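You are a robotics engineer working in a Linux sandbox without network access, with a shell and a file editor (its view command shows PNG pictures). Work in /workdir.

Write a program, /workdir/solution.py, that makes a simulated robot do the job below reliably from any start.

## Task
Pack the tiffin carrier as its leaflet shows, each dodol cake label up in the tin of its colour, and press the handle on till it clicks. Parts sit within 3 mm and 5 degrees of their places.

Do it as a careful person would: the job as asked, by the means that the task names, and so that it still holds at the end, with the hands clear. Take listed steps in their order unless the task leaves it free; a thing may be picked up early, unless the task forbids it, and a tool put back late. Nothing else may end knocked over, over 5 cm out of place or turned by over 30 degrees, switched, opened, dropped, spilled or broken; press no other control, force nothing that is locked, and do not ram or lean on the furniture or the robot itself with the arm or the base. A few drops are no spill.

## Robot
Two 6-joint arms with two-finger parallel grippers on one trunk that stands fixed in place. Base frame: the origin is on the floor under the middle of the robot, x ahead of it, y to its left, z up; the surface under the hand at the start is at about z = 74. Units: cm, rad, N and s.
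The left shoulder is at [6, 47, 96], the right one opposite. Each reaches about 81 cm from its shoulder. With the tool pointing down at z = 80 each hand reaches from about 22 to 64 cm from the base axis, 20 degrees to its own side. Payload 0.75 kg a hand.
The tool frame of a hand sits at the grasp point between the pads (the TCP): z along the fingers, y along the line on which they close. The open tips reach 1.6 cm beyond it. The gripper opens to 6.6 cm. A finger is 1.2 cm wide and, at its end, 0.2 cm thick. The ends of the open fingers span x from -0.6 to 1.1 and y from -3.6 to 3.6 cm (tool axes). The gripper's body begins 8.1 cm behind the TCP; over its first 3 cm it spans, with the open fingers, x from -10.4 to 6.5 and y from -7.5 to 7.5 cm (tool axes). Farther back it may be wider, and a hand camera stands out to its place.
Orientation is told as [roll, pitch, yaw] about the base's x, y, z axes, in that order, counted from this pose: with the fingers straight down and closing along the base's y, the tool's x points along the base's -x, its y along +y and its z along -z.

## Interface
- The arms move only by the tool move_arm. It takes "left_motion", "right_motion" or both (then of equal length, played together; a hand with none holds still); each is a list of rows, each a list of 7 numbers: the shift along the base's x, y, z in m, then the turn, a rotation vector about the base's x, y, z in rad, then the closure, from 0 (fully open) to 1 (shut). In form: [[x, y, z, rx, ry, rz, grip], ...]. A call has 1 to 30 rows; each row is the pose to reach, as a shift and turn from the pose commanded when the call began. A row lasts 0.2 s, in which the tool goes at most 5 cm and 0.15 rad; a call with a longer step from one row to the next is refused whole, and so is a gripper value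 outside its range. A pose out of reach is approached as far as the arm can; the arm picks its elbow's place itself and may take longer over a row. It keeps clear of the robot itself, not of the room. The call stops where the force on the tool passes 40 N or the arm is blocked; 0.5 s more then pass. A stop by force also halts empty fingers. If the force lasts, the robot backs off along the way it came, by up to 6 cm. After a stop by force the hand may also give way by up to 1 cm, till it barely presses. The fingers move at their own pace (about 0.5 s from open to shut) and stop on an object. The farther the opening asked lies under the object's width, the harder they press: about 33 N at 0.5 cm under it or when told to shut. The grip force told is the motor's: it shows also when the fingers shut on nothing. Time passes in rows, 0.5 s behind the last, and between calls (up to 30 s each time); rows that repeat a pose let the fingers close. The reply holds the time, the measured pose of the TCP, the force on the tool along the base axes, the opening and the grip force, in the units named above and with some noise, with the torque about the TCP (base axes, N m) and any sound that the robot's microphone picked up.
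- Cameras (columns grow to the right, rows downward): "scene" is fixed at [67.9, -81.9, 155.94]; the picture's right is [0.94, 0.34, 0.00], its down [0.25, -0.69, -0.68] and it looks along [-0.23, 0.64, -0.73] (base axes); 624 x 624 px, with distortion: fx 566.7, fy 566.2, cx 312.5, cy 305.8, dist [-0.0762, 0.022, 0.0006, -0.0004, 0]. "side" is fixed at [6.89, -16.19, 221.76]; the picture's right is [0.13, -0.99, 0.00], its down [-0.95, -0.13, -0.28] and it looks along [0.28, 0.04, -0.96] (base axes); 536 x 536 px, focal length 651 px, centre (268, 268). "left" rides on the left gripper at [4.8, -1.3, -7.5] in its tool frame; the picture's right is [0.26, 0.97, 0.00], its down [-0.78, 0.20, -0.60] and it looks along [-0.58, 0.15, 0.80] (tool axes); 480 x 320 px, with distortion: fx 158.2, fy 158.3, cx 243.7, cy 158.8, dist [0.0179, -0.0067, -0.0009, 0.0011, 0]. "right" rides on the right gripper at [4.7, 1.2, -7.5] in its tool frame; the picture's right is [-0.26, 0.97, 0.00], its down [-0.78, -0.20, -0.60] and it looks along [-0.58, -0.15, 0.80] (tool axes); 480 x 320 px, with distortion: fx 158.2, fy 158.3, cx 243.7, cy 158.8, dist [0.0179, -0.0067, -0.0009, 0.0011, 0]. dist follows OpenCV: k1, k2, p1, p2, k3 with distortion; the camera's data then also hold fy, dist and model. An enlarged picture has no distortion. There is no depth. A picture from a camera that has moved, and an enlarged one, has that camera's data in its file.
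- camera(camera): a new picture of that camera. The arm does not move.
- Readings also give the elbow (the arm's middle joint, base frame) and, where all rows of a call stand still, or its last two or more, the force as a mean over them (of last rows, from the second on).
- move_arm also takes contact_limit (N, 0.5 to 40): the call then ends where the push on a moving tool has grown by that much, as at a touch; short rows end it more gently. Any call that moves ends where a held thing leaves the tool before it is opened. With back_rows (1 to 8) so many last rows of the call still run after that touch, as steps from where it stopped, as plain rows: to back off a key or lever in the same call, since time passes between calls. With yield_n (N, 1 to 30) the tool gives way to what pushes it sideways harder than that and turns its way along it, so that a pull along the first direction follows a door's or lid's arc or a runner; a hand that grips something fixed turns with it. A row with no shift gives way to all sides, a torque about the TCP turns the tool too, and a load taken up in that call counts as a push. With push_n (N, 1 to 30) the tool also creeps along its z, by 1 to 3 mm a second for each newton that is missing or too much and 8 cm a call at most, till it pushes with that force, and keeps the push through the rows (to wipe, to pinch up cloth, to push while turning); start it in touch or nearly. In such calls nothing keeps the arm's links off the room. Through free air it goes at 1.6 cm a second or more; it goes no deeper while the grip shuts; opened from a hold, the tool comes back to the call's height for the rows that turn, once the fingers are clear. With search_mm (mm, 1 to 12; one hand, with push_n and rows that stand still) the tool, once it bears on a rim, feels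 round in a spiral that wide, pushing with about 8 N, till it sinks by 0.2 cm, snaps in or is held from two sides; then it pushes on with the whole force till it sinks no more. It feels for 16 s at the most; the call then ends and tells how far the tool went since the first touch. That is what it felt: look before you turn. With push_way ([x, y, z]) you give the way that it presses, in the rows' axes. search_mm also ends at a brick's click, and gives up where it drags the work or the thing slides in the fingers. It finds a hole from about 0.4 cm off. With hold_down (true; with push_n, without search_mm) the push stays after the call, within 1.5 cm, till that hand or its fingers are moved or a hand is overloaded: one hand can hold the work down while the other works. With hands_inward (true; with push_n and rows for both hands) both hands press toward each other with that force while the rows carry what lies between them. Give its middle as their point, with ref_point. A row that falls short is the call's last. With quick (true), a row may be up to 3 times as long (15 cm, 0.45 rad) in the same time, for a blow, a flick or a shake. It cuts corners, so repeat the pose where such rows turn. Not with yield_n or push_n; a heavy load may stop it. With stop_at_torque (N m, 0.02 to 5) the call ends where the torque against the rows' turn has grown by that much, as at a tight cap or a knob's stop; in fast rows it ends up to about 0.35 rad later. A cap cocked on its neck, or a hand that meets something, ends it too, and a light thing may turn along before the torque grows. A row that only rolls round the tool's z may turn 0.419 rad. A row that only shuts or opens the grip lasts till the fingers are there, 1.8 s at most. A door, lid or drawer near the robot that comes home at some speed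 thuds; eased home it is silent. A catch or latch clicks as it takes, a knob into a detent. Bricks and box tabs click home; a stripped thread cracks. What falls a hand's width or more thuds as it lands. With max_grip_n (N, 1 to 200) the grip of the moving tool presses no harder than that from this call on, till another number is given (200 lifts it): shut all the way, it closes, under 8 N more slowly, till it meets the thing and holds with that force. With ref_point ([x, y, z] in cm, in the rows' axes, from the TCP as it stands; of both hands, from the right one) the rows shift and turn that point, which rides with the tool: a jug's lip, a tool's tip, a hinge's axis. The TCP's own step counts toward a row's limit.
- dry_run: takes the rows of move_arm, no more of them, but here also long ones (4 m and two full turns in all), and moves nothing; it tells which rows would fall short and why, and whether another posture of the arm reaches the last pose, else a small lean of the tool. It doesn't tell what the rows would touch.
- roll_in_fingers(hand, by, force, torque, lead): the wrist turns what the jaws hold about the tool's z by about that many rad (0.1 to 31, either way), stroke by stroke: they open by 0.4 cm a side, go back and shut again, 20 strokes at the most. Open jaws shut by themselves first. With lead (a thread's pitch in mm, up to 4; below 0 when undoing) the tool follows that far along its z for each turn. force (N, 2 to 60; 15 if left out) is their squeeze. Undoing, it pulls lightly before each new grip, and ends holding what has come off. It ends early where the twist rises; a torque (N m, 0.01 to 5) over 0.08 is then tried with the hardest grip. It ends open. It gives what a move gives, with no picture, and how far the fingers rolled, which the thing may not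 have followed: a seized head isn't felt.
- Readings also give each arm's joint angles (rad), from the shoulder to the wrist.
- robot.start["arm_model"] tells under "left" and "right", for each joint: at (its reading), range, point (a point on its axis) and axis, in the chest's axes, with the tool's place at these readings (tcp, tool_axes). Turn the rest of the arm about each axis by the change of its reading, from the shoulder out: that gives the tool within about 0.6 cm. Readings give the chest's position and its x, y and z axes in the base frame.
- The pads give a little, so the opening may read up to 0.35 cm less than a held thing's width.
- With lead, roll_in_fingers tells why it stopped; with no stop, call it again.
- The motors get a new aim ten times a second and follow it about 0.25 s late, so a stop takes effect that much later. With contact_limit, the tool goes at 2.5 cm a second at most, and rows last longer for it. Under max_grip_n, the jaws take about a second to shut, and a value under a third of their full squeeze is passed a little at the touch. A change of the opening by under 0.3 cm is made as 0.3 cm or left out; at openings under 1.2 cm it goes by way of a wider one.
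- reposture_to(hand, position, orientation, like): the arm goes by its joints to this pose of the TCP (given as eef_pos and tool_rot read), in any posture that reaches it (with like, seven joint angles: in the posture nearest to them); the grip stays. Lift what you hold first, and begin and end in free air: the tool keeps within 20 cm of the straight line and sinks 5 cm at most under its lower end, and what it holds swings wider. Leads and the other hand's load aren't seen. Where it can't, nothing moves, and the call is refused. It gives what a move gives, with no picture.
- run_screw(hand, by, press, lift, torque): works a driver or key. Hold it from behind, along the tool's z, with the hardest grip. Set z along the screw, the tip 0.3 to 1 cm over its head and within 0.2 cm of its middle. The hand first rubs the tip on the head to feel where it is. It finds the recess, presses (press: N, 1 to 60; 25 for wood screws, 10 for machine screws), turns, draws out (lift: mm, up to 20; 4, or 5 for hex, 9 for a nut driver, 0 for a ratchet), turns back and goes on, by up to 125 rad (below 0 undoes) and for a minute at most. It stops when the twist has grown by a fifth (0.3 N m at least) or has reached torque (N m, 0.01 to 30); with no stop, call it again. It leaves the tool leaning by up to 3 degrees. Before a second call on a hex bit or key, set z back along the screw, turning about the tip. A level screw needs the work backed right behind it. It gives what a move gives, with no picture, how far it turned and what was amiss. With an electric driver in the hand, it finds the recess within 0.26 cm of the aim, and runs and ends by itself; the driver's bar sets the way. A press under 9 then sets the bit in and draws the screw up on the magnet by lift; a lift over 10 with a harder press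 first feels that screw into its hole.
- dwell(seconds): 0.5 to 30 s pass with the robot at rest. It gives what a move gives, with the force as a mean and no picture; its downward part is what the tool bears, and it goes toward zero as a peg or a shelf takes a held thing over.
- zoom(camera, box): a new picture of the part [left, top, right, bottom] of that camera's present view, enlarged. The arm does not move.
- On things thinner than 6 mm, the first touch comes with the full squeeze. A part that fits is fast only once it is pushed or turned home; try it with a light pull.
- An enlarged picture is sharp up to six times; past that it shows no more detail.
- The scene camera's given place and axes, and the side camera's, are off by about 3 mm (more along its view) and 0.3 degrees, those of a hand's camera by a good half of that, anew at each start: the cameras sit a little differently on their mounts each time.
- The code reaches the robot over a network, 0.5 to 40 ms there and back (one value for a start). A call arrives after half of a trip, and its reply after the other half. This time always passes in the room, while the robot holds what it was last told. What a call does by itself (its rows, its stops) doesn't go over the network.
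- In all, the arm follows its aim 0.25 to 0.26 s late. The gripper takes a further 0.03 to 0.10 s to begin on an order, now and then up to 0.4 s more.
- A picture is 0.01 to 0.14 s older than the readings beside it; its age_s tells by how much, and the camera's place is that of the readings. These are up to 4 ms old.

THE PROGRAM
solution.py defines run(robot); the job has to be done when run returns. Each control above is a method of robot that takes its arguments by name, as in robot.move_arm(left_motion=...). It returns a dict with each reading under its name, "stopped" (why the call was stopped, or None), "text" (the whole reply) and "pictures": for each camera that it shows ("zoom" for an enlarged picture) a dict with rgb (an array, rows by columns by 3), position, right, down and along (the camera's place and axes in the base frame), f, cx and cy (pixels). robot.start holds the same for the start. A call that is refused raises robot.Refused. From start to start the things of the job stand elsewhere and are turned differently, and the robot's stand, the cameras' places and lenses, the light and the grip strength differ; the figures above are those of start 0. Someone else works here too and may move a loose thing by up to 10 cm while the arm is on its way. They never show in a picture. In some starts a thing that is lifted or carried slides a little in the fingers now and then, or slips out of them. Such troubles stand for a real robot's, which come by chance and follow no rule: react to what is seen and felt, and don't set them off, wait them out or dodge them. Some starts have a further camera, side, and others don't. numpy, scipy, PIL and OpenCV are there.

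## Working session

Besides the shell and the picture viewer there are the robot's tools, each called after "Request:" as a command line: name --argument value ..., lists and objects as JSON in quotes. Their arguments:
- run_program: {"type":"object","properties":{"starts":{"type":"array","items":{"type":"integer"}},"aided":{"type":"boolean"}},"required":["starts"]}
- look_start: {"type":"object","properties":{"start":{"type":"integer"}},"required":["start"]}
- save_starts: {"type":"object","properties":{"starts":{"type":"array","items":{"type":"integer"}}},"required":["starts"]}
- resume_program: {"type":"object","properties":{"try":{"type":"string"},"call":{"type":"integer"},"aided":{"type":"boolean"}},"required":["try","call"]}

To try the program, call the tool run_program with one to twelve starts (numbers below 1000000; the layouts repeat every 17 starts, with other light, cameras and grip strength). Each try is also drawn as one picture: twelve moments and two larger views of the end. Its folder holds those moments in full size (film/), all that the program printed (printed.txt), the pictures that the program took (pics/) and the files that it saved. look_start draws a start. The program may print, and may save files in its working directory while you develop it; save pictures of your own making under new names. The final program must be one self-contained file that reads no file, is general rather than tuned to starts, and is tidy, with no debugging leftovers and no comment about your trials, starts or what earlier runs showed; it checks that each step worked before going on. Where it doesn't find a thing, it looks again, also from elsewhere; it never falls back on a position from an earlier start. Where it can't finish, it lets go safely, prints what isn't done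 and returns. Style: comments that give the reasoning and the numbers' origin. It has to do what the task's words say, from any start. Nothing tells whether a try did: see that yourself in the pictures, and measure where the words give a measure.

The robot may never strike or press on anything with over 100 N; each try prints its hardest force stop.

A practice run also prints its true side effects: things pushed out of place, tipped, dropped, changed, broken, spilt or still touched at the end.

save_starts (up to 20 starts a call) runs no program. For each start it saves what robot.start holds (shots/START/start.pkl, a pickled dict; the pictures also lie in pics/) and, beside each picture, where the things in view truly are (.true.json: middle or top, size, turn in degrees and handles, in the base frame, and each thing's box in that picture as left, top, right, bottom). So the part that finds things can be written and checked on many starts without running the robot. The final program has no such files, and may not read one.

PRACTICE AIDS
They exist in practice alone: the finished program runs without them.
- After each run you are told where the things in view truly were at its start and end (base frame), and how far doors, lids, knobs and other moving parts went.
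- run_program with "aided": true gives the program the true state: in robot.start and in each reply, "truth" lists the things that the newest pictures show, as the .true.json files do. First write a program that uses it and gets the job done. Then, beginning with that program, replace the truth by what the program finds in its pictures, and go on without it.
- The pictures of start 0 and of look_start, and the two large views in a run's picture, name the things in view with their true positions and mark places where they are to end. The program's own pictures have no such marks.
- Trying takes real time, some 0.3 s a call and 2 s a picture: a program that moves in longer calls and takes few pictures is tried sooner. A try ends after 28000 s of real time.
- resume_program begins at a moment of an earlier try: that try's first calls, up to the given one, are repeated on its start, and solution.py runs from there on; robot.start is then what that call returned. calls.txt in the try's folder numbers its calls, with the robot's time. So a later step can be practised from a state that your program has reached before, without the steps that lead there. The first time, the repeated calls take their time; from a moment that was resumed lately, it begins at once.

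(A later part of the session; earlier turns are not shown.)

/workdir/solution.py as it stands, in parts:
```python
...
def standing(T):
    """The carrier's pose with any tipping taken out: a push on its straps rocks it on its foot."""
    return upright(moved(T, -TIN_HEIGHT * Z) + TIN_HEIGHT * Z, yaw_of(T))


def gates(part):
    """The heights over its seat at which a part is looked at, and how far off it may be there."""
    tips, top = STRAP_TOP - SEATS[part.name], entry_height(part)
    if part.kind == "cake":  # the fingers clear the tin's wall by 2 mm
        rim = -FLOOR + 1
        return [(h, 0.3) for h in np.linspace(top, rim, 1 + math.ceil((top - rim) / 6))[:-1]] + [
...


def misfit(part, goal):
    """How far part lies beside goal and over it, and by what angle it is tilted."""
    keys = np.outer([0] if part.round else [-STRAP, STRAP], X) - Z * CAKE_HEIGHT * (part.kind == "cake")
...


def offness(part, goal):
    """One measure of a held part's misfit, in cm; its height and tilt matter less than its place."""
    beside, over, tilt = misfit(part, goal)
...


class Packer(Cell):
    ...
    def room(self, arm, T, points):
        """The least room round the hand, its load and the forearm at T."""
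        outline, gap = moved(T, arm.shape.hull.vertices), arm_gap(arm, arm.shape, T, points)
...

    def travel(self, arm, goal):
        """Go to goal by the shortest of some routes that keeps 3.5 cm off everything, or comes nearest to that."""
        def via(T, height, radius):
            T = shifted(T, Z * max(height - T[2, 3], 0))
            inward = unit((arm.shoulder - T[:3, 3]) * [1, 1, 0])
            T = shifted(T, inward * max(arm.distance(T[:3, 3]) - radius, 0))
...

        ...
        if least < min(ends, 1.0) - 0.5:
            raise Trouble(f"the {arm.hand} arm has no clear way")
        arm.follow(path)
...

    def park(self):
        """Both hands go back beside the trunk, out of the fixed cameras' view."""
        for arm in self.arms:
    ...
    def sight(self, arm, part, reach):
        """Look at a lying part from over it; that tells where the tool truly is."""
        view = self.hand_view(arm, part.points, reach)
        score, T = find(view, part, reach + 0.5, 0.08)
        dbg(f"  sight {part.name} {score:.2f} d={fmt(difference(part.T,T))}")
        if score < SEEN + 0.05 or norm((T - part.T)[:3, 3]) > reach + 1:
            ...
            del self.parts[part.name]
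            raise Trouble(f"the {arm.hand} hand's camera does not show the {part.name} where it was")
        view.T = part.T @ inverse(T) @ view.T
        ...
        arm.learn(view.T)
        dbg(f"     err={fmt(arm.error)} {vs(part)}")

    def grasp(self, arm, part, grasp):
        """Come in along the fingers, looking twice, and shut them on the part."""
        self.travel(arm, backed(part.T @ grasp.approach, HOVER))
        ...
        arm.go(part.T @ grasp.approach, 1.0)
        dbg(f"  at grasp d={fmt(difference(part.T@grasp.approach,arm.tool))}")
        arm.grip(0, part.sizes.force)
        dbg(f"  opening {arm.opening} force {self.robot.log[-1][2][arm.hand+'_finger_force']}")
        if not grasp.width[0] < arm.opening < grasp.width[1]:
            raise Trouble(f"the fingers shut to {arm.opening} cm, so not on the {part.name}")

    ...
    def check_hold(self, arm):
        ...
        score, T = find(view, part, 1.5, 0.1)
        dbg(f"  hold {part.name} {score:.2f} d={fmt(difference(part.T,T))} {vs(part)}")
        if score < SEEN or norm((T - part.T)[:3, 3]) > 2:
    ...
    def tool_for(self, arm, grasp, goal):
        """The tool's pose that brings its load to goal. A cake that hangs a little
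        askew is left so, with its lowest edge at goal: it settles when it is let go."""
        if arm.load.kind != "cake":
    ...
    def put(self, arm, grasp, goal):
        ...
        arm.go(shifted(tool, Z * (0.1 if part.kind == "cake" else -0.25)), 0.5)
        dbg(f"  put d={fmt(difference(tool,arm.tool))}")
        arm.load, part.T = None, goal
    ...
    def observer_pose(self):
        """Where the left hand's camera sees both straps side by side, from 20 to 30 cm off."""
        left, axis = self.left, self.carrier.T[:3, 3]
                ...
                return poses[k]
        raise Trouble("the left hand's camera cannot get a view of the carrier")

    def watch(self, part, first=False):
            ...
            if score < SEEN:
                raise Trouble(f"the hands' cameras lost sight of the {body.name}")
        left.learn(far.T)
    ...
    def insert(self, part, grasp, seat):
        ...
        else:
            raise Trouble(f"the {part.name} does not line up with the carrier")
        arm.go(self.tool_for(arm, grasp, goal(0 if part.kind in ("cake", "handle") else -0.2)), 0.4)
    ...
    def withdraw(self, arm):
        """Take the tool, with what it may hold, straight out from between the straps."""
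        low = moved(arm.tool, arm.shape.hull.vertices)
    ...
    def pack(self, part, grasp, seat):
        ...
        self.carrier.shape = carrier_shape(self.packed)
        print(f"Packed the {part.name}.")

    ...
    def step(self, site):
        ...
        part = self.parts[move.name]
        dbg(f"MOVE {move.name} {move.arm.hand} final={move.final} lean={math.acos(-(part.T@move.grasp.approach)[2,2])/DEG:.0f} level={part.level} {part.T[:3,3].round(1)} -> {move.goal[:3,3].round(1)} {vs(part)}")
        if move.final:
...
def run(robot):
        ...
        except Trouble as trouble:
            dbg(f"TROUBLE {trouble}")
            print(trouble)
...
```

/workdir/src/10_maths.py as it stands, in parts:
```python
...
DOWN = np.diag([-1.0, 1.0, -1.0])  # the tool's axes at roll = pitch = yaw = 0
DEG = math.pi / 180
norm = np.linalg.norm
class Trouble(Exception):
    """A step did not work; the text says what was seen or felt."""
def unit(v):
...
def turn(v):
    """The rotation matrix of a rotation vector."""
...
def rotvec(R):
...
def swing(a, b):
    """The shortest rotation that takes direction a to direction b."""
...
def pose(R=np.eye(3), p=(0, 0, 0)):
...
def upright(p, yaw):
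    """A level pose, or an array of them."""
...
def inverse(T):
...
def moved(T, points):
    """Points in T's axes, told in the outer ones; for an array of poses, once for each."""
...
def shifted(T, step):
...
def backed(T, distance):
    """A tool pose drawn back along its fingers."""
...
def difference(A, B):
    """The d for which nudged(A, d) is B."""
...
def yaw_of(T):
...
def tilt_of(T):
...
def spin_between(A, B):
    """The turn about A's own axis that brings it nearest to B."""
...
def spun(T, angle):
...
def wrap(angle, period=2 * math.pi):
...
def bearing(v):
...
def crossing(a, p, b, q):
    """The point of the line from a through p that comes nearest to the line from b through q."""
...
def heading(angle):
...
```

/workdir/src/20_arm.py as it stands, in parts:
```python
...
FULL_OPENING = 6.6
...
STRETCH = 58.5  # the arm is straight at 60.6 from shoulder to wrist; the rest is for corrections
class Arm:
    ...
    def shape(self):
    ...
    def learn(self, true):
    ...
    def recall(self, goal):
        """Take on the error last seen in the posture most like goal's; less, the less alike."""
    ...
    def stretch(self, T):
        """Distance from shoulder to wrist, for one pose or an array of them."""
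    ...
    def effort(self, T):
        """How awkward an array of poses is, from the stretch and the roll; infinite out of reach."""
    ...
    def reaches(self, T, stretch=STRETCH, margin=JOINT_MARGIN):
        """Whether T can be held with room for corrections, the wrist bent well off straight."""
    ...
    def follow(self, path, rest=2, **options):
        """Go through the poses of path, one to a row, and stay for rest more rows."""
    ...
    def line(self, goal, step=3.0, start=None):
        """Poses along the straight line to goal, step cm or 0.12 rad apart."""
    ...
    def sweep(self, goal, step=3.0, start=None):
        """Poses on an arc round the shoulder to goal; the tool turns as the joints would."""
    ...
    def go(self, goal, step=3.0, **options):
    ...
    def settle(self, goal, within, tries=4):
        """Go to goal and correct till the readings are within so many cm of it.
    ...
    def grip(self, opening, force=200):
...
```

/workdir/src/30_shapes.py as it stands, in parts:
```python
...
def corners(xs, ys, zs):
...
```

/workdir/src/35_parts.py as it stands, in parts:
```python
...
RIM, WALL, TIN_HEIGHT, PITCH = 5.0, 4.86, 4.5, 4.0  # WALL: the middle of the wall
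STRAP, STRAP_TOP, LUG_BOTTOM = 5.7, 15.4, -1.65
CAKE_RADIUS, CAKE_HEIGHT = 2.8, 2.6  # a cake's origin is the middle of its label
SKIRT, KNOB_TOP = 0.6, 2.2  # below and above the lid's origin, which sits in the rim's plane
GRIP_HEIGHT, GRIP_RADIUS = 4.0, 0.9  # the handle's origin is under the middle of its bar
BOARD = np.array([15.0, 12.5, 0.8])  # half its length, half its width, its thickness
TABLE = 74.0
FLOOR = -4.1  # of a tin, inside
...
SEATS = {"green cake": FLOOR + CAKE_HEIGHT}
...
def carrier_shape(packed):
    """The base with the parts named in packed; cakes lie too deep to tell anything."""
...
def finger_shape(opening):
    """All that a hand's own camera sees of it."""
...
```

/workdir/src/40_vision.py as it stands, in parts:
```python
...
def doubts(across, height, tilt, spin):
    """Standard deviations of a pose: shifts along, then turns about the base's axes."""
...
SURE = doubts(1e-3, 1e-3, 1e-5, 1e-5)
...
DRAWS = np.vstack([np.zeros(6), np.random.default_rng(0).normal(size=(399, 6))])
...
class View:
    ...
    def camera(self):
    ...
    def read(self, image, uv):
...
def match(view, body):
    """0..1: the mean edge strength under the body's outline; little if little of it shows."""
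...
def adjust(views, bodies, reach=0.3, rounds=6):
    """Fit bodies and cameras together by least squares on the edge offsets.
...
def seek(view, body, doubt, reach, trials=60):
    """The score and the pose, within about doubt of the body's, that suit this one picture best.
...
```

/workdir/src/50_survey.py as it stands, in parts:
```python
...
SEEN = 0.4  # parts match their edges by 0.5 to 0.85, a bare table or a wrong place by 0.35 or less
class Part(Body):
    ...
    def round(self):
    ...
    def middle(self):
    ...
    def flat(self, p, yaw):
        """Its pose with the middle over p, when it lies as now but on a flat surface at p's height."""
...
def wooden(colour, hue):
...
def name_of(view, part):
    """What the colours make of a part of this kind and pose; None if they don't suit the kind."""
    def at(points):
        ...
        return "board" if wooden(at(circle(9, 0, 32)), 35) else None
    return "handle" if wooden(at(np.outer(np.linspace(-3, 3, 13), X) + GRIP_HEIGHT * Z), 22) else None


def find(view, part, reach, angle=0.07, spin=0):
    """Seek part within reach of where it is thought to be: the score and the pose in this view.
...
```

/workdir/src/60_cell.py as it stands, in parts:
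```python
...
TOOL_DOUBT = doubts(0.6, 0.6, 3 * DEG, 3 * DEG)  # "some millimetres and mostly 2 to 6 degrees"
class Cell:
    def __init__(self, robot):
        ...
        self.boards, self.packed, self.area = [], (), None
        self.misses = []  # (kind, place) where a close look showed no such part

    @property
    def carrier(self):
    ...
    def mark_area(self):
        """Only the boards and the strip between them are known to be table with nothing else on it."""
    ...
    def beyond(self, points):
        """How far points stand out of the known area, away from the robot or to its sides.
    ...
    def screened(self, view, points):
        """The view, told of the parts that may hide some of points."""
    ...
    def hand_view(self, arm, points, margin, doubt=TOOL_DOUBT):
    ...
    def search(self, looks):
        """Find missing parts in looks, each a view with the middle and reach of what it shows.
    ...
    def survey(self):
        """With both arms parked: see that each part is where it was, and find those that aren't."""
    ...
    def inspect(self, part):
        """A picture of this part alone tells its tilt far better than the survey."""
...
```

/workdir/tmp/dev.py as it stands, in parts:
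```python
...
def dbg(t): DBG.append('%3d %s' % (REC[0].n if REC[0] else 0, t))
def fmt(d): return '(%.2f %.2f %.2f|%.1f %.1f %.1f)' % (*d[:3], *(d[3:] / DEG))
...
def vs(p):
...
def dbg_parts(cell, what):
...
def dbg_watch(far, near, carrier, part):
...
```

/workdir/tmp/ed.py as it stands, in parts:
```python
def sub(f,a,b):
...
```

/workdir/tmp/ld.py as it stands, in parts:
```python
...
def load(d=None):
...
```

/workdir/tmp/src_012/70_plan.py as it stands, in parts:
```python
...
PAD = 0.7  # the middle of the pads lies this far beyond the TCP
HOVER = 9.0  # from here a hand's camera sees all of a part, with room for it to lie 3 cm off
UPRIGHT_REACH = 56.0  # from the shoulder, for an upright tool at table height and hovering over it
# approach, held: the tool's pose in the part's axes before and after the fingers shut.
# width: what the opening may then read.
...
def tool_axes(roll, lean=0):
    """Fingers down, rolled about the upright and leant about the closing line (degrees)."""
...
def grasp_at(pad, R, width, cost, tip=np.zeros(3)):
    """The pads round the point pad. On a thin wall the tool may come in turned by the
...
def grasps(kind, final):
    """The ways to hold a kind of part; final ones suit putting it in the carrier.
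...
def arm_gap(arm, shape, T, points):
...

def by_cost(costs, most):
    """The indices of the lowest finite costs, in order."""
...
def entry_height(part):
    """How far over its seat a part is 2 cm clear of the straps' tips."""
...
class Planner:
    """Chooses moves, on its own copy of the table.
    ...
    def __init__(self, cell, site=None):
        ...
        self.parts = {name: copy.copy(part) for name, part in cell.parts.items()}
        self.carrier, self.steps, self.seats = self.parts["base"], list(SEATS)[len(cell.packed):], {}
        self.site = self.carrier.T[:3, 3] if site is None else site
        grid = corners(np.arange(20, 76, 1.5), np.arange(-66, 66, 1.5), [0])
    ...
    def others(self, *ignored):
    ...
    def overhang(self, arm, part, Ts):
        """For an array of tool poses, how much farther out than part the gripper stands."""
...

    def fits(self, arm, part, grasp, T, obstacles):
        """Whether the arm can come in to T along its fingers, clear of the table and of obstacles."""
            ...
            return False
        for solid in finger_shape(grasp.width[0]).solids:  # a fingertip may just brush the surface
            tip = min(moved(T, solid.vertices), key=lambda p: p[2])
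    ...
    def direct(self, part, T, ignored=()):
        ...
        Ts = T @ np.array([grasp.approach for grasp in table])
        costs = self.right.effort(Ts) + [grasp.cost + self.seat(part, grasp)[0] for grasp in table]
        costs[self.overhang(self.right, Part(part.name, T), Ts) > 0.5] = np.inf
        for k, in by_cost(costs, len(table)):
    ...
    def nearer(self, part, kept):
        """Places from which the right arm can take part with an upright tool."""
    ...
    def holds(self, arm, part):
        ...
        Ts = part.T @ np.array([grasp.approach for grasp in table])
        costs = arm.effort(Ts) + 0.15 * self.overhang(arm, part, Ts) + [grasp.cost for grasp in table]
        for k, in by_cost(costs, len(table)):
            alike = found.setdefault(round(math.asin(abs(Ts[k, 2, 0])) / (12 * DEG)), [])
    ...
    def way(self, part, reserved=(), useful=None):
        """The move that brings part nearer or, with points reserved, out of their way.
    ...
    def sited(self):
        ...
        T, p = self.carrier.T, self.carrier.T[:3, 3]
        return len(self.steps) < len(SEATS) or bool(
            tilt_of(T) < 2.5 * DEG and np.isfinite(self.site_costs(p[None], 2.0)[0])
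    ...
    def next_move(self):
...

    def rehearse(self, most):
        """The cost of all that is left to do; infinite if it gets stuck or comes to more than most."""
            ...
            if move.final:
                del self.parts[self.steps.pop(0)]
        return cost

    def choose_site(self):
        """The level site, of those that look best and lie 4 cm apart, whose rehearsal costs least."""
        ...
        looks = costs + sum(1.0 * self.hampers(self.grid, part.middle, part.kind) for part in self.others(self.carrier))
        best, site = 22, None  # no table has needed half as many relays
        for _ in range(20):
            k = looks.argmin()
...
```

```bash
cd /workdir; cat > tmp/e1.py <<'E'
from ed import *
sub(50,'''    return "handle" if wooden(at(np.outer(np.linspace(-3, 3, 13), X) + GRIP_HEIGHT * Z), 22) else None
''','''    grip = at(np.outer(np.linspace(-3, 3, 13), X) + GRIP_HEIGHT * Z)
    steel = at(corners([-5.9, -5.5, 5.5, 5.9], [math.copysign(0.9, part.T[2, 1])], [0.3, 0.7, 1.1]))
    return "handle" if wooden(grip, 22) and grip[1] > steel[1] + 0.1 else None
''')
# ---- planner
sub(70,'''def by_cost(''','''def platform_gap(points):
    """The points' least distance from the platform that the robot stands on."""
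    return np.maximum(points[:, 0] - PLATFORM_FRONT, points[:, 2] - PLATFORM_TOP).min()


def by_cost(''')
sub(70,'''# approach, held''','''PLATFORM_FRONT, PLATFORM_TOP = 16.5, 86.0  # as the fixed cameras show it
# approach, held''')
sub(70,'''        self.carrier, self.steps, self.seats = self.parts["base"], list(SEATS)[len(cell.packed):], {}
''','''        self.carrier, self.begun, self.seats = self.parts["base"], bool(cell.packed), {}
        self.steps = [name for name in SEATS if name in self.parts]
''')
sub(70,'''    def fits(self''','''    def shunned(self, arm, part, Ts):
        """Tool poses within some 25 degrees of one that led to trouble cost more: a retry should differ."""
        return sum(0.4 * np.exp(-((Ts - T)[:, :3, :3] ** 2).sum((1, 2)) / 0.4)
                   for name, hand, T in self.cell.failures if name == part.name and hand is arm)

    def fits(self''')
sub(70,'''        for solid in finger_shape(grasp.width[0])''','''        if min(platform_gap(moved(backed(T, d), shape.hull.vertices)) for d in (0, HOVER)) < 1:
            return False
        for solid in finger_shape(grasp.width[0])''')
sub(70,'''        costs = self.right.effort(Ts) + [grasp.cost + self.seat(part, grasp)[0] for grasp in table]
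''','''        costs = self.right.effort(Ts) + self.shunned(self.right, part, Ts)
        costs += [grasp.cost + self.seat(part, grasp)[0] for grasp in table]
''')
sub(70,'''        costs = arm.effort(Ts) + 0.15 * self.overhang(arm, part, Ts) + [grasp.cost for grasp in table]
''','''        costs = arm.effort(Ts) + 0.15 * self.overhang(arm, part, Ts) + self.shunned(arm, part, Ts)
        costs += [grasp.cost for grasp in table]
''')
sub(70,'return len(self.steps) < len(SEATS) or bool(','return self.begun or bool(')
sub(70,'''                del self.parts[self.steps.pop(0)]
''','''                self.begun = True
                del self.parts[self.steps.pop(0)]
''')
sub(70,'''    def rehearse(self''','''    def make_room(self):
        """When there is no move for the part that is due: its neighbours go aside, or else it comes nearer."""
        part = self.parts[self.steps[0]] if self.sited else self.carrier
        near = sorted(self.others(part, self.carrier), key=lambda other: norm(other.middle - part.middle))
        moves = (self.way(other, [part.middle]) for other in near if norm(other.middle - part.middle) < 16)
        return next(filter(None, moves), None) or self.way(part)

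    def rehearse(self''')
sub(70,'''        best, site = 22, None  # no table has needed half as many relays
''','''        best, site = 2 * len(self.parts), None  # more than two relays for each part is going in circles
''')
sub(60,'''        self.misses = []  # (kind, place) where a close look showed no such part
''','''        self.misses = []  # (kind, place) where a close look showed no such part
        self.failures = []  # (name, arm, tool pose) of the grasps that led to trouble
''')
E
cd tmp; python e1.py; cd ..; cat > src/80_work.py <<'E'


# ----------------------------------------------------------------------------
# Moving parts about the table
# ----------------------------------------------------------------------------

LIFT = 3.5  # a part is lifted and lowered straight over this height


class Mover(Cell):
    def obstacles(self, arm):
        return np.vstack([arm.other.points] + [part.points for part in self.parts.values() if part is not arm.load])

    def room(self, arm, T, points):
        """The least room round the hand, its load and the forearm at T."""
        outline, gap = moved(T, arm.shape.hull.vertices), arm_gap(arm, arm.shape, T, points)
        if arm.load:
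            hull = arm.load.shape.hull
            outline = np.vstack([outline, moved(T @ arm.hold, hull.vertices)])
            gap = min(gap, hull.distance(moved(inverse(T @ arm.hold), points)).min())
        if self.area is not None:  # what lies beyond is unknown rather than in the way
            gap = min(gap, max(3 - self.beyond(outline).max(), 1.5))
        return min(gap, outline[:, 2].min() - TABLE - BOARD[2] + 1, platform_gap(outline))

    def travel(self, arm, goal):
        """Go to goal by the shortest of some routes that keeps 3.5 cm off everything, or comes nearest to that.

        A route rises and draws in toward the shoulder, swings round it, and goes out and down again.
        """
        def via(T, height, radius, aside):
            T = shifted(T, Z * max(height - T[2, 3], 0) + aside)
            inward = unit((arm.shoulder - T[:3, 3]) * [1, 1, 0])
            T = shifted(T, inward * max(arm.distance(T[:3, 3]) - radius, 0))
            return shifted(T, inward * 1.2 * max(arm.stretch(T) - STRETCH, 0))

        def route(height, radius, aside=np.zeros(6)):
            a, b = via(start, height, radius, aside[:3]), via(goal, height, radius, aside[3:])
            path = arm.line(a) + arm.sweep(b, start=a) + arm.line(goal, start=b)
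            rooms = np.array([self.room(arm, T, points) for T in path])
            unreached = sum(not arm.reaches(T, STRETCH + 1.5, 0.02) for T in path)
            blocked = rooms.min() < min(ends, 1.0) - 0.5
            return blocked, ((3.5 - rooms).clip(0) ** 2).sum() + 3 * unreached + 0.05 * len(path), rooms.min(), path

        start, points = arm.tool, self.obstacles(arm)
        ends = min(self.room(arm, T, points) for T in (start, goal))
        ways = list(itertools.product((0, 85, 91, 98, 104), (99, 48, 38)))
        best = min((route(*way) for way in ways), key=lambda found: found[:2])
        if best[2] < min(ends, 2.5) - 0.3:  # tight, so detours to all sides are tried as well
            detours = (route(*way, 5 * draw) for way, draw in zip(itertools.cycle(ways), DRAWS[1:76]))
            best = min(best, *detours, key=lambda found: found[:2])
        #D dbg(f"  travel {arm.hand} n={len(best[3])} least={best[2]:.1f} ends={ends:.1f} top={max(T[2,3] for T in best[3]):.0f} to {goal[:3,3].round(1)}")
        if best[0]:
            raise Trouble(f"the {arm.hand} arm has no clear way")
        arm.follow(best[3])
        arm.recall(goal)

    def park(self):
        """Both hands go back beside the trunk, out of the fixed cameras' view."""
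        for arm in self.arms:
            goal = pose(turn(Z * -0.9 * arm.side) @ DOWN, [11, 20 * arm.side, 104])
            if norm((arm.read - goal)[:3, 3]) > 3:
                self.travel(arm, goal)
            if arm.closure and not arm.load:
                arm.grip(FULL_OPENING)

    def look_round(self):
        """Seek the missing parts with each hand's camera, from over the carrier's height."""
        for arm in self.arms:
            if self.missing:
                self.travel(arm, pose(turn(Z * -0.3 * arm.side) @ DOWN, [35, 22 * arm.side, 102]))
                if self.parts:  # the largest part in view tells where the camera truly is
                    known = self.parts.get("base") or min(self.parts.values(), key=lambda part: arm.distance(part.middle))
                    view = self.hand_view(arm, known.points, 4)
                    score, T = find(self.screened(view, known.points), known, 4.5)
                    if score > SEEN:
                        arm.learn(known.T @ inverse(T) @ view.T)
                middles = corners((36, 60), arm.side * np.array([-4, 20, 44]), [TABLE])
                self.search([(self.hand_view(arm, middle[None], 18, SURE), middle, 14) for middle in middles])
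                self.park()
        if self.parts:
            self.mark_area()
        #D dbg_parts(self, "look round")

    def sight(self, arm, part, reach, spin):
        """Look at a lying part from over it; that tells where the tool truly is."""
        view = self.screened(self.hand_view(arm, part.points, reach), part.points)
        score, T = find(view, part, reach + 0.5, 0.08, spin)
        #D dbg(f"  sight {part.name} {score:.2f} d={fmt(difference(part.T,T))}")
        if score < SEEN + 0.05 or norm((T - part.T)[:3, 3]) > reach + 1:
            self.misses.append((part.kind, part.middle))
            del self.parts[part.name]
            raise Trouble(f"the {arm.hand} hand's camera does not show the {part.name} where it was")
        turned = spin_between(part.T, T) * part.keyed
        if abs(turned) > 6 * DEG:  # more than the tool is ever off
            part.T = spun(part.T, turned)
        view.T = part.T @ inverse(T) @ view.T
        part.prior, part.doubt, part.sighted = part.T, part.doubts(0.6, 2 * DEG), True
        part.doubt[2:5] = (0.05, 0.3 * DEG, 0.3 * DEG) if part.level else (0.3, 3 * DEG, 3 * DEG)
        adjust([view], [part], 0.15, 4)
        arm.learn(view.T)
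        #D dbg(f"     err={fmt(arm.error)} {vs(part)}")
        if abs(turned) > 15 * DEG:
            raise Trouble(f"the {part.name} is turned otherwise than the survey showed")

    def shut_on(self, arm, part, grasp):
        """The last 2.2 cm along the fingers, which are then shut."""
        arm.settle(backed(part.T @ grasp.approach, 2.2), 0.15, 3)
        arm.go(part.T @ grasp.approach, 1.0)
        #D dbg(f"  at grasp d={fmt(difference(part.T@grasp.approach,arm.tool))}")
        arm.grip(0, part.sizes.force)
        #D dbg(f"  opening {arm.opening} force {self.robot.log[-1][2][arm.hand+'_finger_force']}")
        if not grasp.width[0] < arm.opening < grasp.width[1]:
            raise Trouble(f"the fingers shut to {arm.opening} cm, so not on the {part.name}")

    def grasp(self, arm, part, grasp):
        """Come in along the fingers, looking twice, and shut them on the part."""
        self.travel(arm, backed(part.T @ grasp.approach, HOVER))
        arm.grip(FULL_OPENING)
        for distance, reach, spin in ((HOVER, 3.0, math.pi / 2), (4.0, 1.0, 0)):
            arm.settle(backed(part.T @ grasp.approach, distance), 0.3, 2)
            self.sight(arm, part, reach, spin)
        arm.grip(part.sizes.opening)
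        self.shut_on(arm, part, grasp)

    def pick(self, arm, part, grasp):
        self.grasp(arm, part, grasp)
        self.taken = grasp, part.T
        arm.load, arm.hold, part.level = part, inverse(grasp.held), False
        arm.go(shifted(arm.tool, LIFT * Z), 1.0)
        if not self.check_hold(arm):
            raise Trouble(f"the {part.name} does not show in the fingers")

    def check_hold(self, arm):
        """See by the hand's own camera how the part lies in the fingers; False if it doesn't show there."""
        part, view = arm.load, self.hand_view(arm, arm.load.points, 1.5)
        score, T = find(view, part, 1.5, 0.1)
        if score < SEEN + 0.15:  # it may have swung in the fingers
            score, T = max((score, T), seek(view, part, part.doubts(0.4, 0.25), 2.5, 200), key=lambda fit: fit[0])
        #D dbg(f"  hold {part.name} {score:.2f} d={fmt(difference(part.T,T))} {vs(part)}")
        if score > SEEN:
            part.T, arm.hold = T, inverse(view.T) @ T
        return score > SEEN

    def tool_for(self, arm, grasp, goal):
        """The tool's pose that brings its load to goal. A cake that hangs a little
        askew is left so, with its lowest edge at goal: it settles when it is let go."""
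        if arm.load.kind != "cake":
            return goal @ inverse(arm.hold)
        R, bottom = (goal @ grasp.held)[:3, :3], -CAKE_HEIGHT * Z
        dip = CAKE_RADIUS * norm(np.cross(R @ arm.hold[:3, 2], goal[:3, 2]))
        return pose(R, moved(goal, bottom) + dip * Z - R @ moved(arm.hold, bottom))

    def put(self, arm, grasp, goal):
        part = arm.load
        self.travel(arm, shifted(self.tool_for(arm, grasp, goal), LIFT * Z))
        self.check_hold(arm)
        tool = self.tool_for(arm, grasp, goal)
        arm.settle(shifted(tool, 1.5 * Z), 0.2, 3)
        # The tool's height is known to a few millimetres, and the arm gives 1 mm for each newton.
        arm.go(shifted(tool, Z * (0.1 if part.kind == "cake" else -0.25)), 0.5)
        #D dbg(f"  put d={fmt(difference(tool,arm.tool))}")
        arm.load, part.T = None, goal
        arm.grip(part.sizes.opening)
        arm.go(backed(arm.tool, 6), 1.5)

    def withdraw(self, arm):
        """Take the tool, with what it may hold, straight out from between the straps."""
        low = moved(arm.tool, arm.shape.hull.vertices)
        if arm.load:
            low = np.vstack([low, arm.load.points])
        carrier = self.parts.get("base")
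        if carrier and carrier is not arm.load and norm((low - carrier.T[:3, 3])[:, :2], axis=1).min() < STRAP + 2:
            rise = carrier.T[2, 3] + STRAP_TOP + 2 - low[:, 2].min()
            if arm.tool[2, 2] > -0.7 and not arm.load:  # a level tool is drawn back instead
                arm.go(backed(arm.tool, 3), 1.5)
            elif rise > 0:
                arm.go(shifted(arm.tool, rise * Z), 1.5)

    def let_go(self, arm):
        """After trouble: set a load back where it came from, or open the fingers and back away."""
        if arm.load:
            if arm is self.right:
                self.withdraw(arm)
            self.put(arm, *self.taken)
        elif arm.closure:
            if arm.closure == 1:  # inside a tin there is room for little more than a cake's width
                arm.grip(arm.opening + 0.5 if arm.opening > 5 else min(arm.opening + 2.5, 4.5))
            arm.go(backed(arm.tool, 3), 1.5)
        if arm is self.right and self.entered:
            self.withdraw(arm)
E
cat > src/85_pack.py <<'E'


# ----------------------------------------------------------------------------
# Packing the carrier
# ----------------------------------------------------------------------------

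STILL = doubts(0.03, 0.03, 0.001, 0.001)  # of a camera that has not moved since its last picture
# The pushes tried on the handle, up to just under the 40 N at which a call is stopped.
PUSHES = (12, 16, 20, 25, 30, 36)


def standing(T):
    """The carrier's pose with any tipping taken out: a push on its straps rocks it on its foot."""
    return upright(moved(T, -TIN_HEIGHT * Z) + TIN_HEIGHT * Z, yaw_of(T))


def gates(part):
    """The heights over its seat at which a part is looked at, and how far off it may be there."""
    tips, top = STRAP_TOP - SEATS[part.name], entry_height(part)
    if part.kind == "cake":  # the fingers clear the tin's wall by 2 mm; nothing but the arm centres a cake
        rim = -FLOOR + 1
        above = np.linspace(top, rim, 1 + math.ceil((top - rim) / 6))[:-1]
        return [(h, 0.3) for h in above] + [(rim, 0.16), (1.2, 0.2), (0.25, 0.1)]
    if part.kind == "lid":  # its skirt has 1.6 mm of play in the rim
        return [(top, 0.3), (2.2, 0.16), (SKIRT + 0.3, 0.1)]
    if part.kind == "handle":
        return [(top, 0.25), (tips + 0.4, 0.11)]
    # The wall clears the straps by 6 mm, and a lug's funnel takes in a tip that is 2.5 mm off.
    tips -= LUG_BOTTOM
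    threaded = np.linspace(tips - 1.4, 1.0, 1 + math.ceil((tips - 2.4) / 3.5))
    return [(top, 0.25), (tips + 1.6, 0.2), (tips + 0.4, 0.12)] + [(h, 0.3) for h in threaded]


def threaded(part, height):
    """Whether, at this height over its seat, a tin's lugs are on the straps."""
    return part.kind == "tin" and SEATS[part.name] + height + LUG_BOTTOM < STRAP_TOP


def misfit(part, goal):
    """How far part lies beside goal and over it, and by what angle it is tilted."""
    keys = np.outer([0] if part.round else [-STRAP, STRAP], X) - Z * CAKE_HEIGHT * (part.kind == "cake")
    off = moved(part.T, keys) - moved(goal, keys)
    return (norm(off[:, :2], axis=1).max(), off[:, 2].mean(),
            math.acos(np.clip(part.T[:3, 2] @ goal[:3, 2], -1, 1)))


def offness(part, goal):
    """One measure of a held part's misfit, in cm; its height and tilt matter less than its place."""
    beside, over, tilt = misfit(part, goal)
    return max(beside, abs(over) / 2.5, 3 * tilt * (part.kind != "cake"))


def seated(part, goal):
    """The task allows 3 mm and 5 degrees, and the pictures tell about 1 mm and 1 degree. A cake
    that lies flat must be well inside that; the other parts centre themselves if they lie flat."""
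    beside, over, tilt = misfit(part, goal)
    if part.kind == "cake":
        return beside < 0.22 and tilt < 8 * DEG
    return beside < 0.35 and abs(over) < 0.35 and tilt < 3.5 * DEG


class Packer(Mover):
    def __init__(self, robot):
        super().__init__(robot)
        self.site = None
        self.taken = None  # the grasp of the latest pick, and where the part lay
        self.entered = False  # the part that is due may be in the carrier
        self.faults = []  # what had to be left amiss

    @property
    def due(self):
        return list(SEATS)[len(self.packed)]

    def place(self, seat, height=0):
        """Height over seat, which is told in the carrier's axes."""
        return shifted(standing(self.carrier.T) @ seat, Z * height)

    def observer_pose(self):
        """Where the left hand's camera sees both straps side by side, from 20 to 30 cm off."""
        left, axis = self.left, self.carrier.T[:3, 3]
        towards = bearing(left.shoulder - axis)
        towards += wrap(yaw_of(self.carrier.T) + math.pi / 2 - towards, math.pi)
        sight, poses, costs = unit([-0.33, 0.1, 0.94]), [], []  # it looks past the fingers that way
        for distance, height, aside in itertools.product((23, 26, 29, 33, 38), (107, 103),
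                                                         (0, -15, 15, -30, 30, -50, 50)):
            eye = axis * [1, 1, 0] + distance * heading(towards + aside * DEG) + height * Z
            look = unit(axis + 11 * Z - eye)
            for roll in np.arange(0, 360, 20) * DEG:
                R = turn(look * roll) @ swing(sight, look)
                poses.append(pose(R, eye - R @ left.mount[:3, 3]))
                costs.append(0.06 * distance - 0.02 * height + abs(aside) / 100)
        points = self.obstacles(left)
        for k, in by_cost(left.effort(np.array(poses)) + costs, len(poses)):
            if left.reaches(poses[k]) and self.room(left, poses[k], points) > 2.9:
                return poses[k]
        raise Trouble("the left hand's camera cannot get a view of the carrier")

    def watch(self, part, first=False):
        """Fit the carrier, the part and both tools to a picture from each hand, and give these views."""
        left, right, carrier, reach = self.left, self.right, self.carrier, 3.5 if first else 1.0
        both = np.vstack([carrier.points, part.points])
        far = self.screened(self.hand_view(left, both, reach, TOOL_DOUBT if first else STILL), both)
        top = both[norm(both - part.T[:3, 3], axis=1) < 9]
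        steady = right.load and not first
        near = self.screened(self.hand_view(right, top, 1.5, TOOL_DOUBT / (2 if steady else 1)), top)
        far.screens.append((right.shape, near, 0.2))
        seen = find(far, carrier, reach, 0.04, math.pi / 2 * first)[1]
        if first and abs(spin_between(carrier.T, seen)) > 6 * DEG:  # more than the tool is ever off
            carrier.T = spun(carrier.T, spin_between(carrier.T, seen))
        carrier.prior, carrier.doubt = standing(carrier.T), doubts(0.3, 0.05, 0.5 * DEG, 2 * DEG)
        part.prior, part.doubt = part.T, part.doubts(0.6, 4 * DEG)
        free = far, near, carrier, part

        def fitted(poses):
            for item, T in zip(free, poses):
                item.T = T
            adjust([far, near], [carrier, part], 0.25)
            return [match(view, body) for view in (far, near) for body in (carrier, part)], [k.T for k in free]

        # Edges are only caught from 2 mm off, so beside what was expected fresh starts are tried:
        # the right tool placed by the part as the left hand sees it, or by the carrier; and in
        # that case also the part placed where the two lines of sight to it cross.
        starts = [[item.T for item in free]]
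        if first:
            far.T = carrier.T @ inverse(seen) @ far.T
        else:
            carrier.T = seen
        hold = inverse(near.T) @ find(near, part, 1.0 if right.load else 2.0)[1]
        aside = find(far, part, 1.0 if steady else 2.0)[1]
        tool = carrier.T @ inverse(find(near, carrier, 1.0 if steady else 2.0, 0.025 if steady else 0.04)[1]) @ near.T
        crossed = crossing((tool @ near.mount)[:3, 3], (tool @ hold)[:3, 3], far.camera[:3, 3], aside[:3, 3])
        starts += [[far.T, aside @ inverse(hold), carrier.T, aside], [far.T, tool, carrier.T, tool @ hold],
                   [far.T, tool, carrier.T, pose((tool @ hold)[:3, :3], crossed)]]
        fits = [fitted(poses) for poses in starts]
        scores, poses = max(fits, key=lambda fit: sum(fit[0]) + 0.02 * (fit is fits[0]))
        #D dbg_watch(free, poses, scores, fits)
        for body, score in ((carrier, max(scores[0], scores[2]) + 0.05), (part, max(scores[1], scores[3]))):
            if score < SEEN:
                carrier.T, part.T = starts[0][2:]
                raise Trouble(f"the hands' cameras lost sight of the {body.name}")
        for item, T in zip(free, poses):
            item.T = T
        left.learn(far.T)
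        right.learn(near.T)
        right.hold, carrier.sighted = inverse(near.T) @ part.T, True
        return far, near

    def come_over(self, part, tool):
        """Bring the right tool to a pose over the carrier, and the left one to where it can watch."""
        self.travel(self.right, tool)
        self.entered = True
        self.travel(self.left, self.observer_pose())
        return self.watch(part, first=True)

    def check_grasp(self, grasp):
        """A part that has shifted much in the fingers leaves them no room in the carrier. Each failure
        so far widens the limits by a third, lest a part that always hangs askew is never tried."""
        part, hold = self.right.load, self.right.hold
        slid = norm(moved(inverse(hold), PAD * Z) - moved(grasp.held, PAD * Z))
        swung = tilt_of(grasp.held @ hold) if part.round else norm(rotvec((grasp.held @ hold)[:3, :3]))
        most = (0.7, 9 * DEG) if part.kind == "cake" else (1.3, 15 * DEG)
        slack = 1 + sum(name == part.name for name, _, _ in self.failures) / 3
        #D dbg(f"  grasp slid {slid:.2f} swung {swung/DEG:.0f}")
        if slid > most[0] * slack or swung > most[1] * slack:
            raise Trouble(f"the {part.name} has shifted in the fingers")

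    def lower(self, part, grasp, seat, stops):
        """Lower the held part to its seat, correcting by sight at each of stops; let go and look."""
        arm, k, tries = self.right, 0, 0
        for _ in range(len(stops) + 20):
            height, tolerance = stops[k]
            # Against the straps, correcting by the readings would only wind the arm up.
            for _ in range(1 if threaded(part, height) else 8):
                arm.go(self.tool_for(arm, grasp, self.place(seat, height)), 1.0)
                if offness(part, self.place(seat, height)) < 0.7 * tolerance:
                    break
            self.watch(part)
            _, over, tilt = misfit(part, self.place(seat, height))
            #D dbg(f"  gate {k} h={height:.1f} {_:.2f} {over:.2f} t{tilt/DEG:.1f} c{tilt_of(self.carrier.T)/DEG:.1f}")
            if threaded(part, height) and (over > 0.7 or tilt > 7 * DEG):  # caught on a strap
                k, tries = max(k - 1, 0), 0
            elif offness(part, self.place(seat, height)) < tolerance * (1 + tries / 4):
                k, tries = k + 1, 0
            else:
                tries += 1
            if k == len(stops):
                break
        else:
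            raise Trouble(f"the {part.name} does not line up with the carrier")
        if part.kind != "cake":  # a further move would put a cake 1 mm off again; it is let go where it is
            arm.go(self.tool_for(arm, grasp, self.place(seat, 0 if part.kind == "handle" else -0.2)), 0.4)
        #D dbg(f"  down {np.round(misfit(part,self.place(seat)),2)}")
        arm.load, part.T = None, self.place(seat)
        arm.grip(arm.opening + 0.55 if part.kind == "cake" else part.sizes.opening)
        arm.go(backed(arm.tool, 2), 0.7)
        self.withdraw(arm)
        self.watch(part)
        #D dbg(f"  released {np.round(misfit(part,self.place(seat)),2)} {true_misfit(part)}")

    def reseat(self, part, grasp, seat):
        """Take a part that lies badly in the carrier once more, and lower it anew."""
        arm = self.right
        if part.round:  # its turn is unknown, and the tool's must be the one that passes the straps
            part.T = spun(part.T, spin_between(part.T, self.place(seat)))
        arm.grip(2 * CAKE_RADIUS + 0.7 if part.kind == "cake" else part.sizes.opening)
        arm.settle(backed(self.place(seat) @ grasp.held, 4.5), 0.2)
        self.watch(part)
        #D dbg(f"NOTE reseat {np.round(misfit(part,self.place(seat)),2)} {true_misfit(part)}")
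        beside, over, tilt = misfit(part, self.place(seat))
        # Round a cake that lies farther off there is no room for the fingers.
        if not seated(part, self.place(seat)) and (part.kind != "cake" or (beside < 0.7 and tilt < 8 * DEG)):
            self.shut_on(arm, part, grasp)
            arm.load, arm.hold = part, inverse(grasp.held)
            stops = gates(part)
            above = [k for k, (height, _) in enumerate(stops) if height > over + 0.5]
            arm.go(shifted(arm.tool, 0.7 * Z), 0.5)
            self.watch(part)
            self.lower(part, grasp, seat, stops[max(above, default=0):])
        self.withdraw(arm)

    def press(self, handle):
        """Take the perched handle from above and push, harder each time, till it clicks."""
        arm = self.right
        options = [grasp_at(GRIP_HEIGHT * Z, tool_axes(roll), (1.4, 2.1), 0) for roll in (0, 180)]
        grasp = min(options, key=lambda option: arm.effort(handle.T @ option.held))
        self.grasp(arm, handle, grasp)
        for force in PUSHES:
            clicked = arm.clicks > 0  # one push more follows the click, in case only one end took
            arm.follow([arm.tool], 10, push_n=force)
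            #D dbg(f"  press {force} {arm.clicks} z={arm.read[2,3]:.2f} o={arm.opening} {true_misfit(handle)}")
            if clicked:
                break
        arm.follow([arm.tool], 10, push_n=2)  # opened under load, the tool would jump down
        arm.grip(handle.sizes.opening)
        arm.go(backed(arm.tool, 7), 1.5)
        self.watch(handle)
        if not arm.clicks:
            raise Trouble("the handle has not clicked")

    def finish(self, part, grasp, seat):
        """See to it that a part which lies in the carrier is on its seat."""
        for _ in range(3):
            if not seated(part, self.place(seat)) and not self.right.clicks:
                self.reseat(part, grasp, seat)
        if part.kind == "handle" and not self.right.clicks:
            self.press(part)
        beside, over, tilt = misfit(part, self.place(seat))
        #D dbg(f"DONE {part.name} {np.round([beside,over,tilt/DEG],2)} {true_misfit(part)}")
        if max(beside, abs(over)) > 0.35 or tilt > 6 * DEG:
            self.faults.append(f"the {part.name} lies {10 * beside:.0f} mm beside and {10 * over:.0f} mm over"
                               f" its place, tilted by {tilt / DEG:.0f} degrees")
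        del self.parts[part.name]
        self.packed, self.entered = (*self.packed, part.name), False
        self.carrier.shape = carrier_shape(self.packed)
        print(f"Packed the {part.name}.")

    def pack(self, part, grasp, seat):
        arm, seat = self.right, inverse(standing(self.carrier.T)) @ seat
        self.pick(arm, part, grasp)
        self.check_grasp(grasp)
        self.come_over(part, self.tool_for(arm, grasp, self.place(seat, entry_height(part))))
        self.check_grasp(grasp)
        arm.clicks = 0
        self.lower(part, grasp, seat, gates(part))
        self.finish(part, grasp, seat)

    def look_inside(self):
        """The part that is due was let go, or slipped, over the carrier: if it is in there, go on from that."""
        part, planner = Part(self.due, np.eye(4)), Planner(self)
        grasp = min(grasps(part.kind, True), key=lambda grasp: planner.seat(part, grasp)[0])
        cost, part.T = planner.seat(part, grasp)
        seat = inverse(standing(self.carrier.T)) @ part.T
        self.parts.pop(part.name, None)
        try:
            if np.isfinite(cost):
                self.parts[part.name] = part
                views = self.come_over(part, shifted(part.T @ grasp.held, Z * entry_height(part)))
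                if part.kind == "handle" or any(name_of(view, part) == part.name for view in views):
                    return self.finish(part, grasp, seat)
            raise Trouble(f"the {part.name} does not show in the carrier")
        except Trouble:
            self.entered = bool(self.right.load)
            if not self.right.load:
                self.parts.pop(part.name, None)
            raise

    def choose_move(self):
        if self.site is None and not self.packed:
            self.site = Planner(self).choose_site()
        planner = Planner(self, self.site)
        move = planner.next_move() or planner.make_room()
        if not move:
            self.site = None
            raise Trouble(f"neither hand has a way to move the {self.due if planner.sited else 'base'}")
        return move

    def step(self):
        """Look at the table and do one move; before that, clear up after any trouble."""
        held = self.right.load
        for arm in (self.right, self.left):
            self.let_go(arm)
        if self.entered and not held:
            return self.look_inside()
        self.entered = False
        self.park()
        self.survey()
        if self.missing:
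            self.look_round()
        for name in {"base", self.due} & set(self.missing):
            self.entered = "base" in self.parts
            raise Trouble(f"no camera shows the {name} on the table")
        self.inspect(self.parts[self.choose_move().name])
        move = self.choose_move()
        part = self.parts[move.name]
        #D dbg(f"MOVE {move.name} {move.arm.hand} final={move.final} lean={math.acos(-(part.T@move.grasp.approach)[2,2])/DEG:.0f} level={part.level} {part.T[:3,3].round(1)} -> {move.goal[:3,3].round(1)} {vs(part)}")
        self.failures.append((part.name, move.arm, part.T @ move.grasp.approach))
        if move.final:
            self.pack(part, move.grasp, move.goal)
        else:
            self.pick(move.arm, part, move.grasp)
            self.put(move.arm, move.grasp, move.goal)
        self.failures.pop()

    def leave(self):
        """Put down whatever is still held, and take the hands away."""
        for arm in (self.right, self.left):
            try:
                self.let_go(arm)
            except SETBACKS:
                if arm.load:  # there is no way back, so it is lowered where it is till it touches something
                    with contextlib.suppress(*SETBACKS):
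                        arm.go(shifted(arm.tool, Z * (TABLE - arm.load.points[:, 2].min())), 1.0, contact_limit=6)
                    arm.load = None
        for action in (lambda: self.let_go(self.right), lambda: self.let_go(self.left), self.park):
            with contextlib.suppress(Trouble):
                action()


def run(robot):
    packer, idle = Packer(robot), 0
    # Bringing the base to its site may take a dozen moves; many more than that lead nowhere.
    while len(packer.packed) < len(SEATS) and idle < 20:
        before = packer.packed
        try:
            packer.step()
        except Trouble as trouble:
            #D dbg(f"TROUBLE {trouble}")
            print(f"Setback: {trouble}.")
        idle = idle + 1 if packer.packed == before else 0
    packer.leave()
    for fault in packer.faults + [f"the {name} is not packed" for name in SEATS if name not in packer.packed]:
        print(f"Not done: {fault}.")
E
```

```text
(no output)
```

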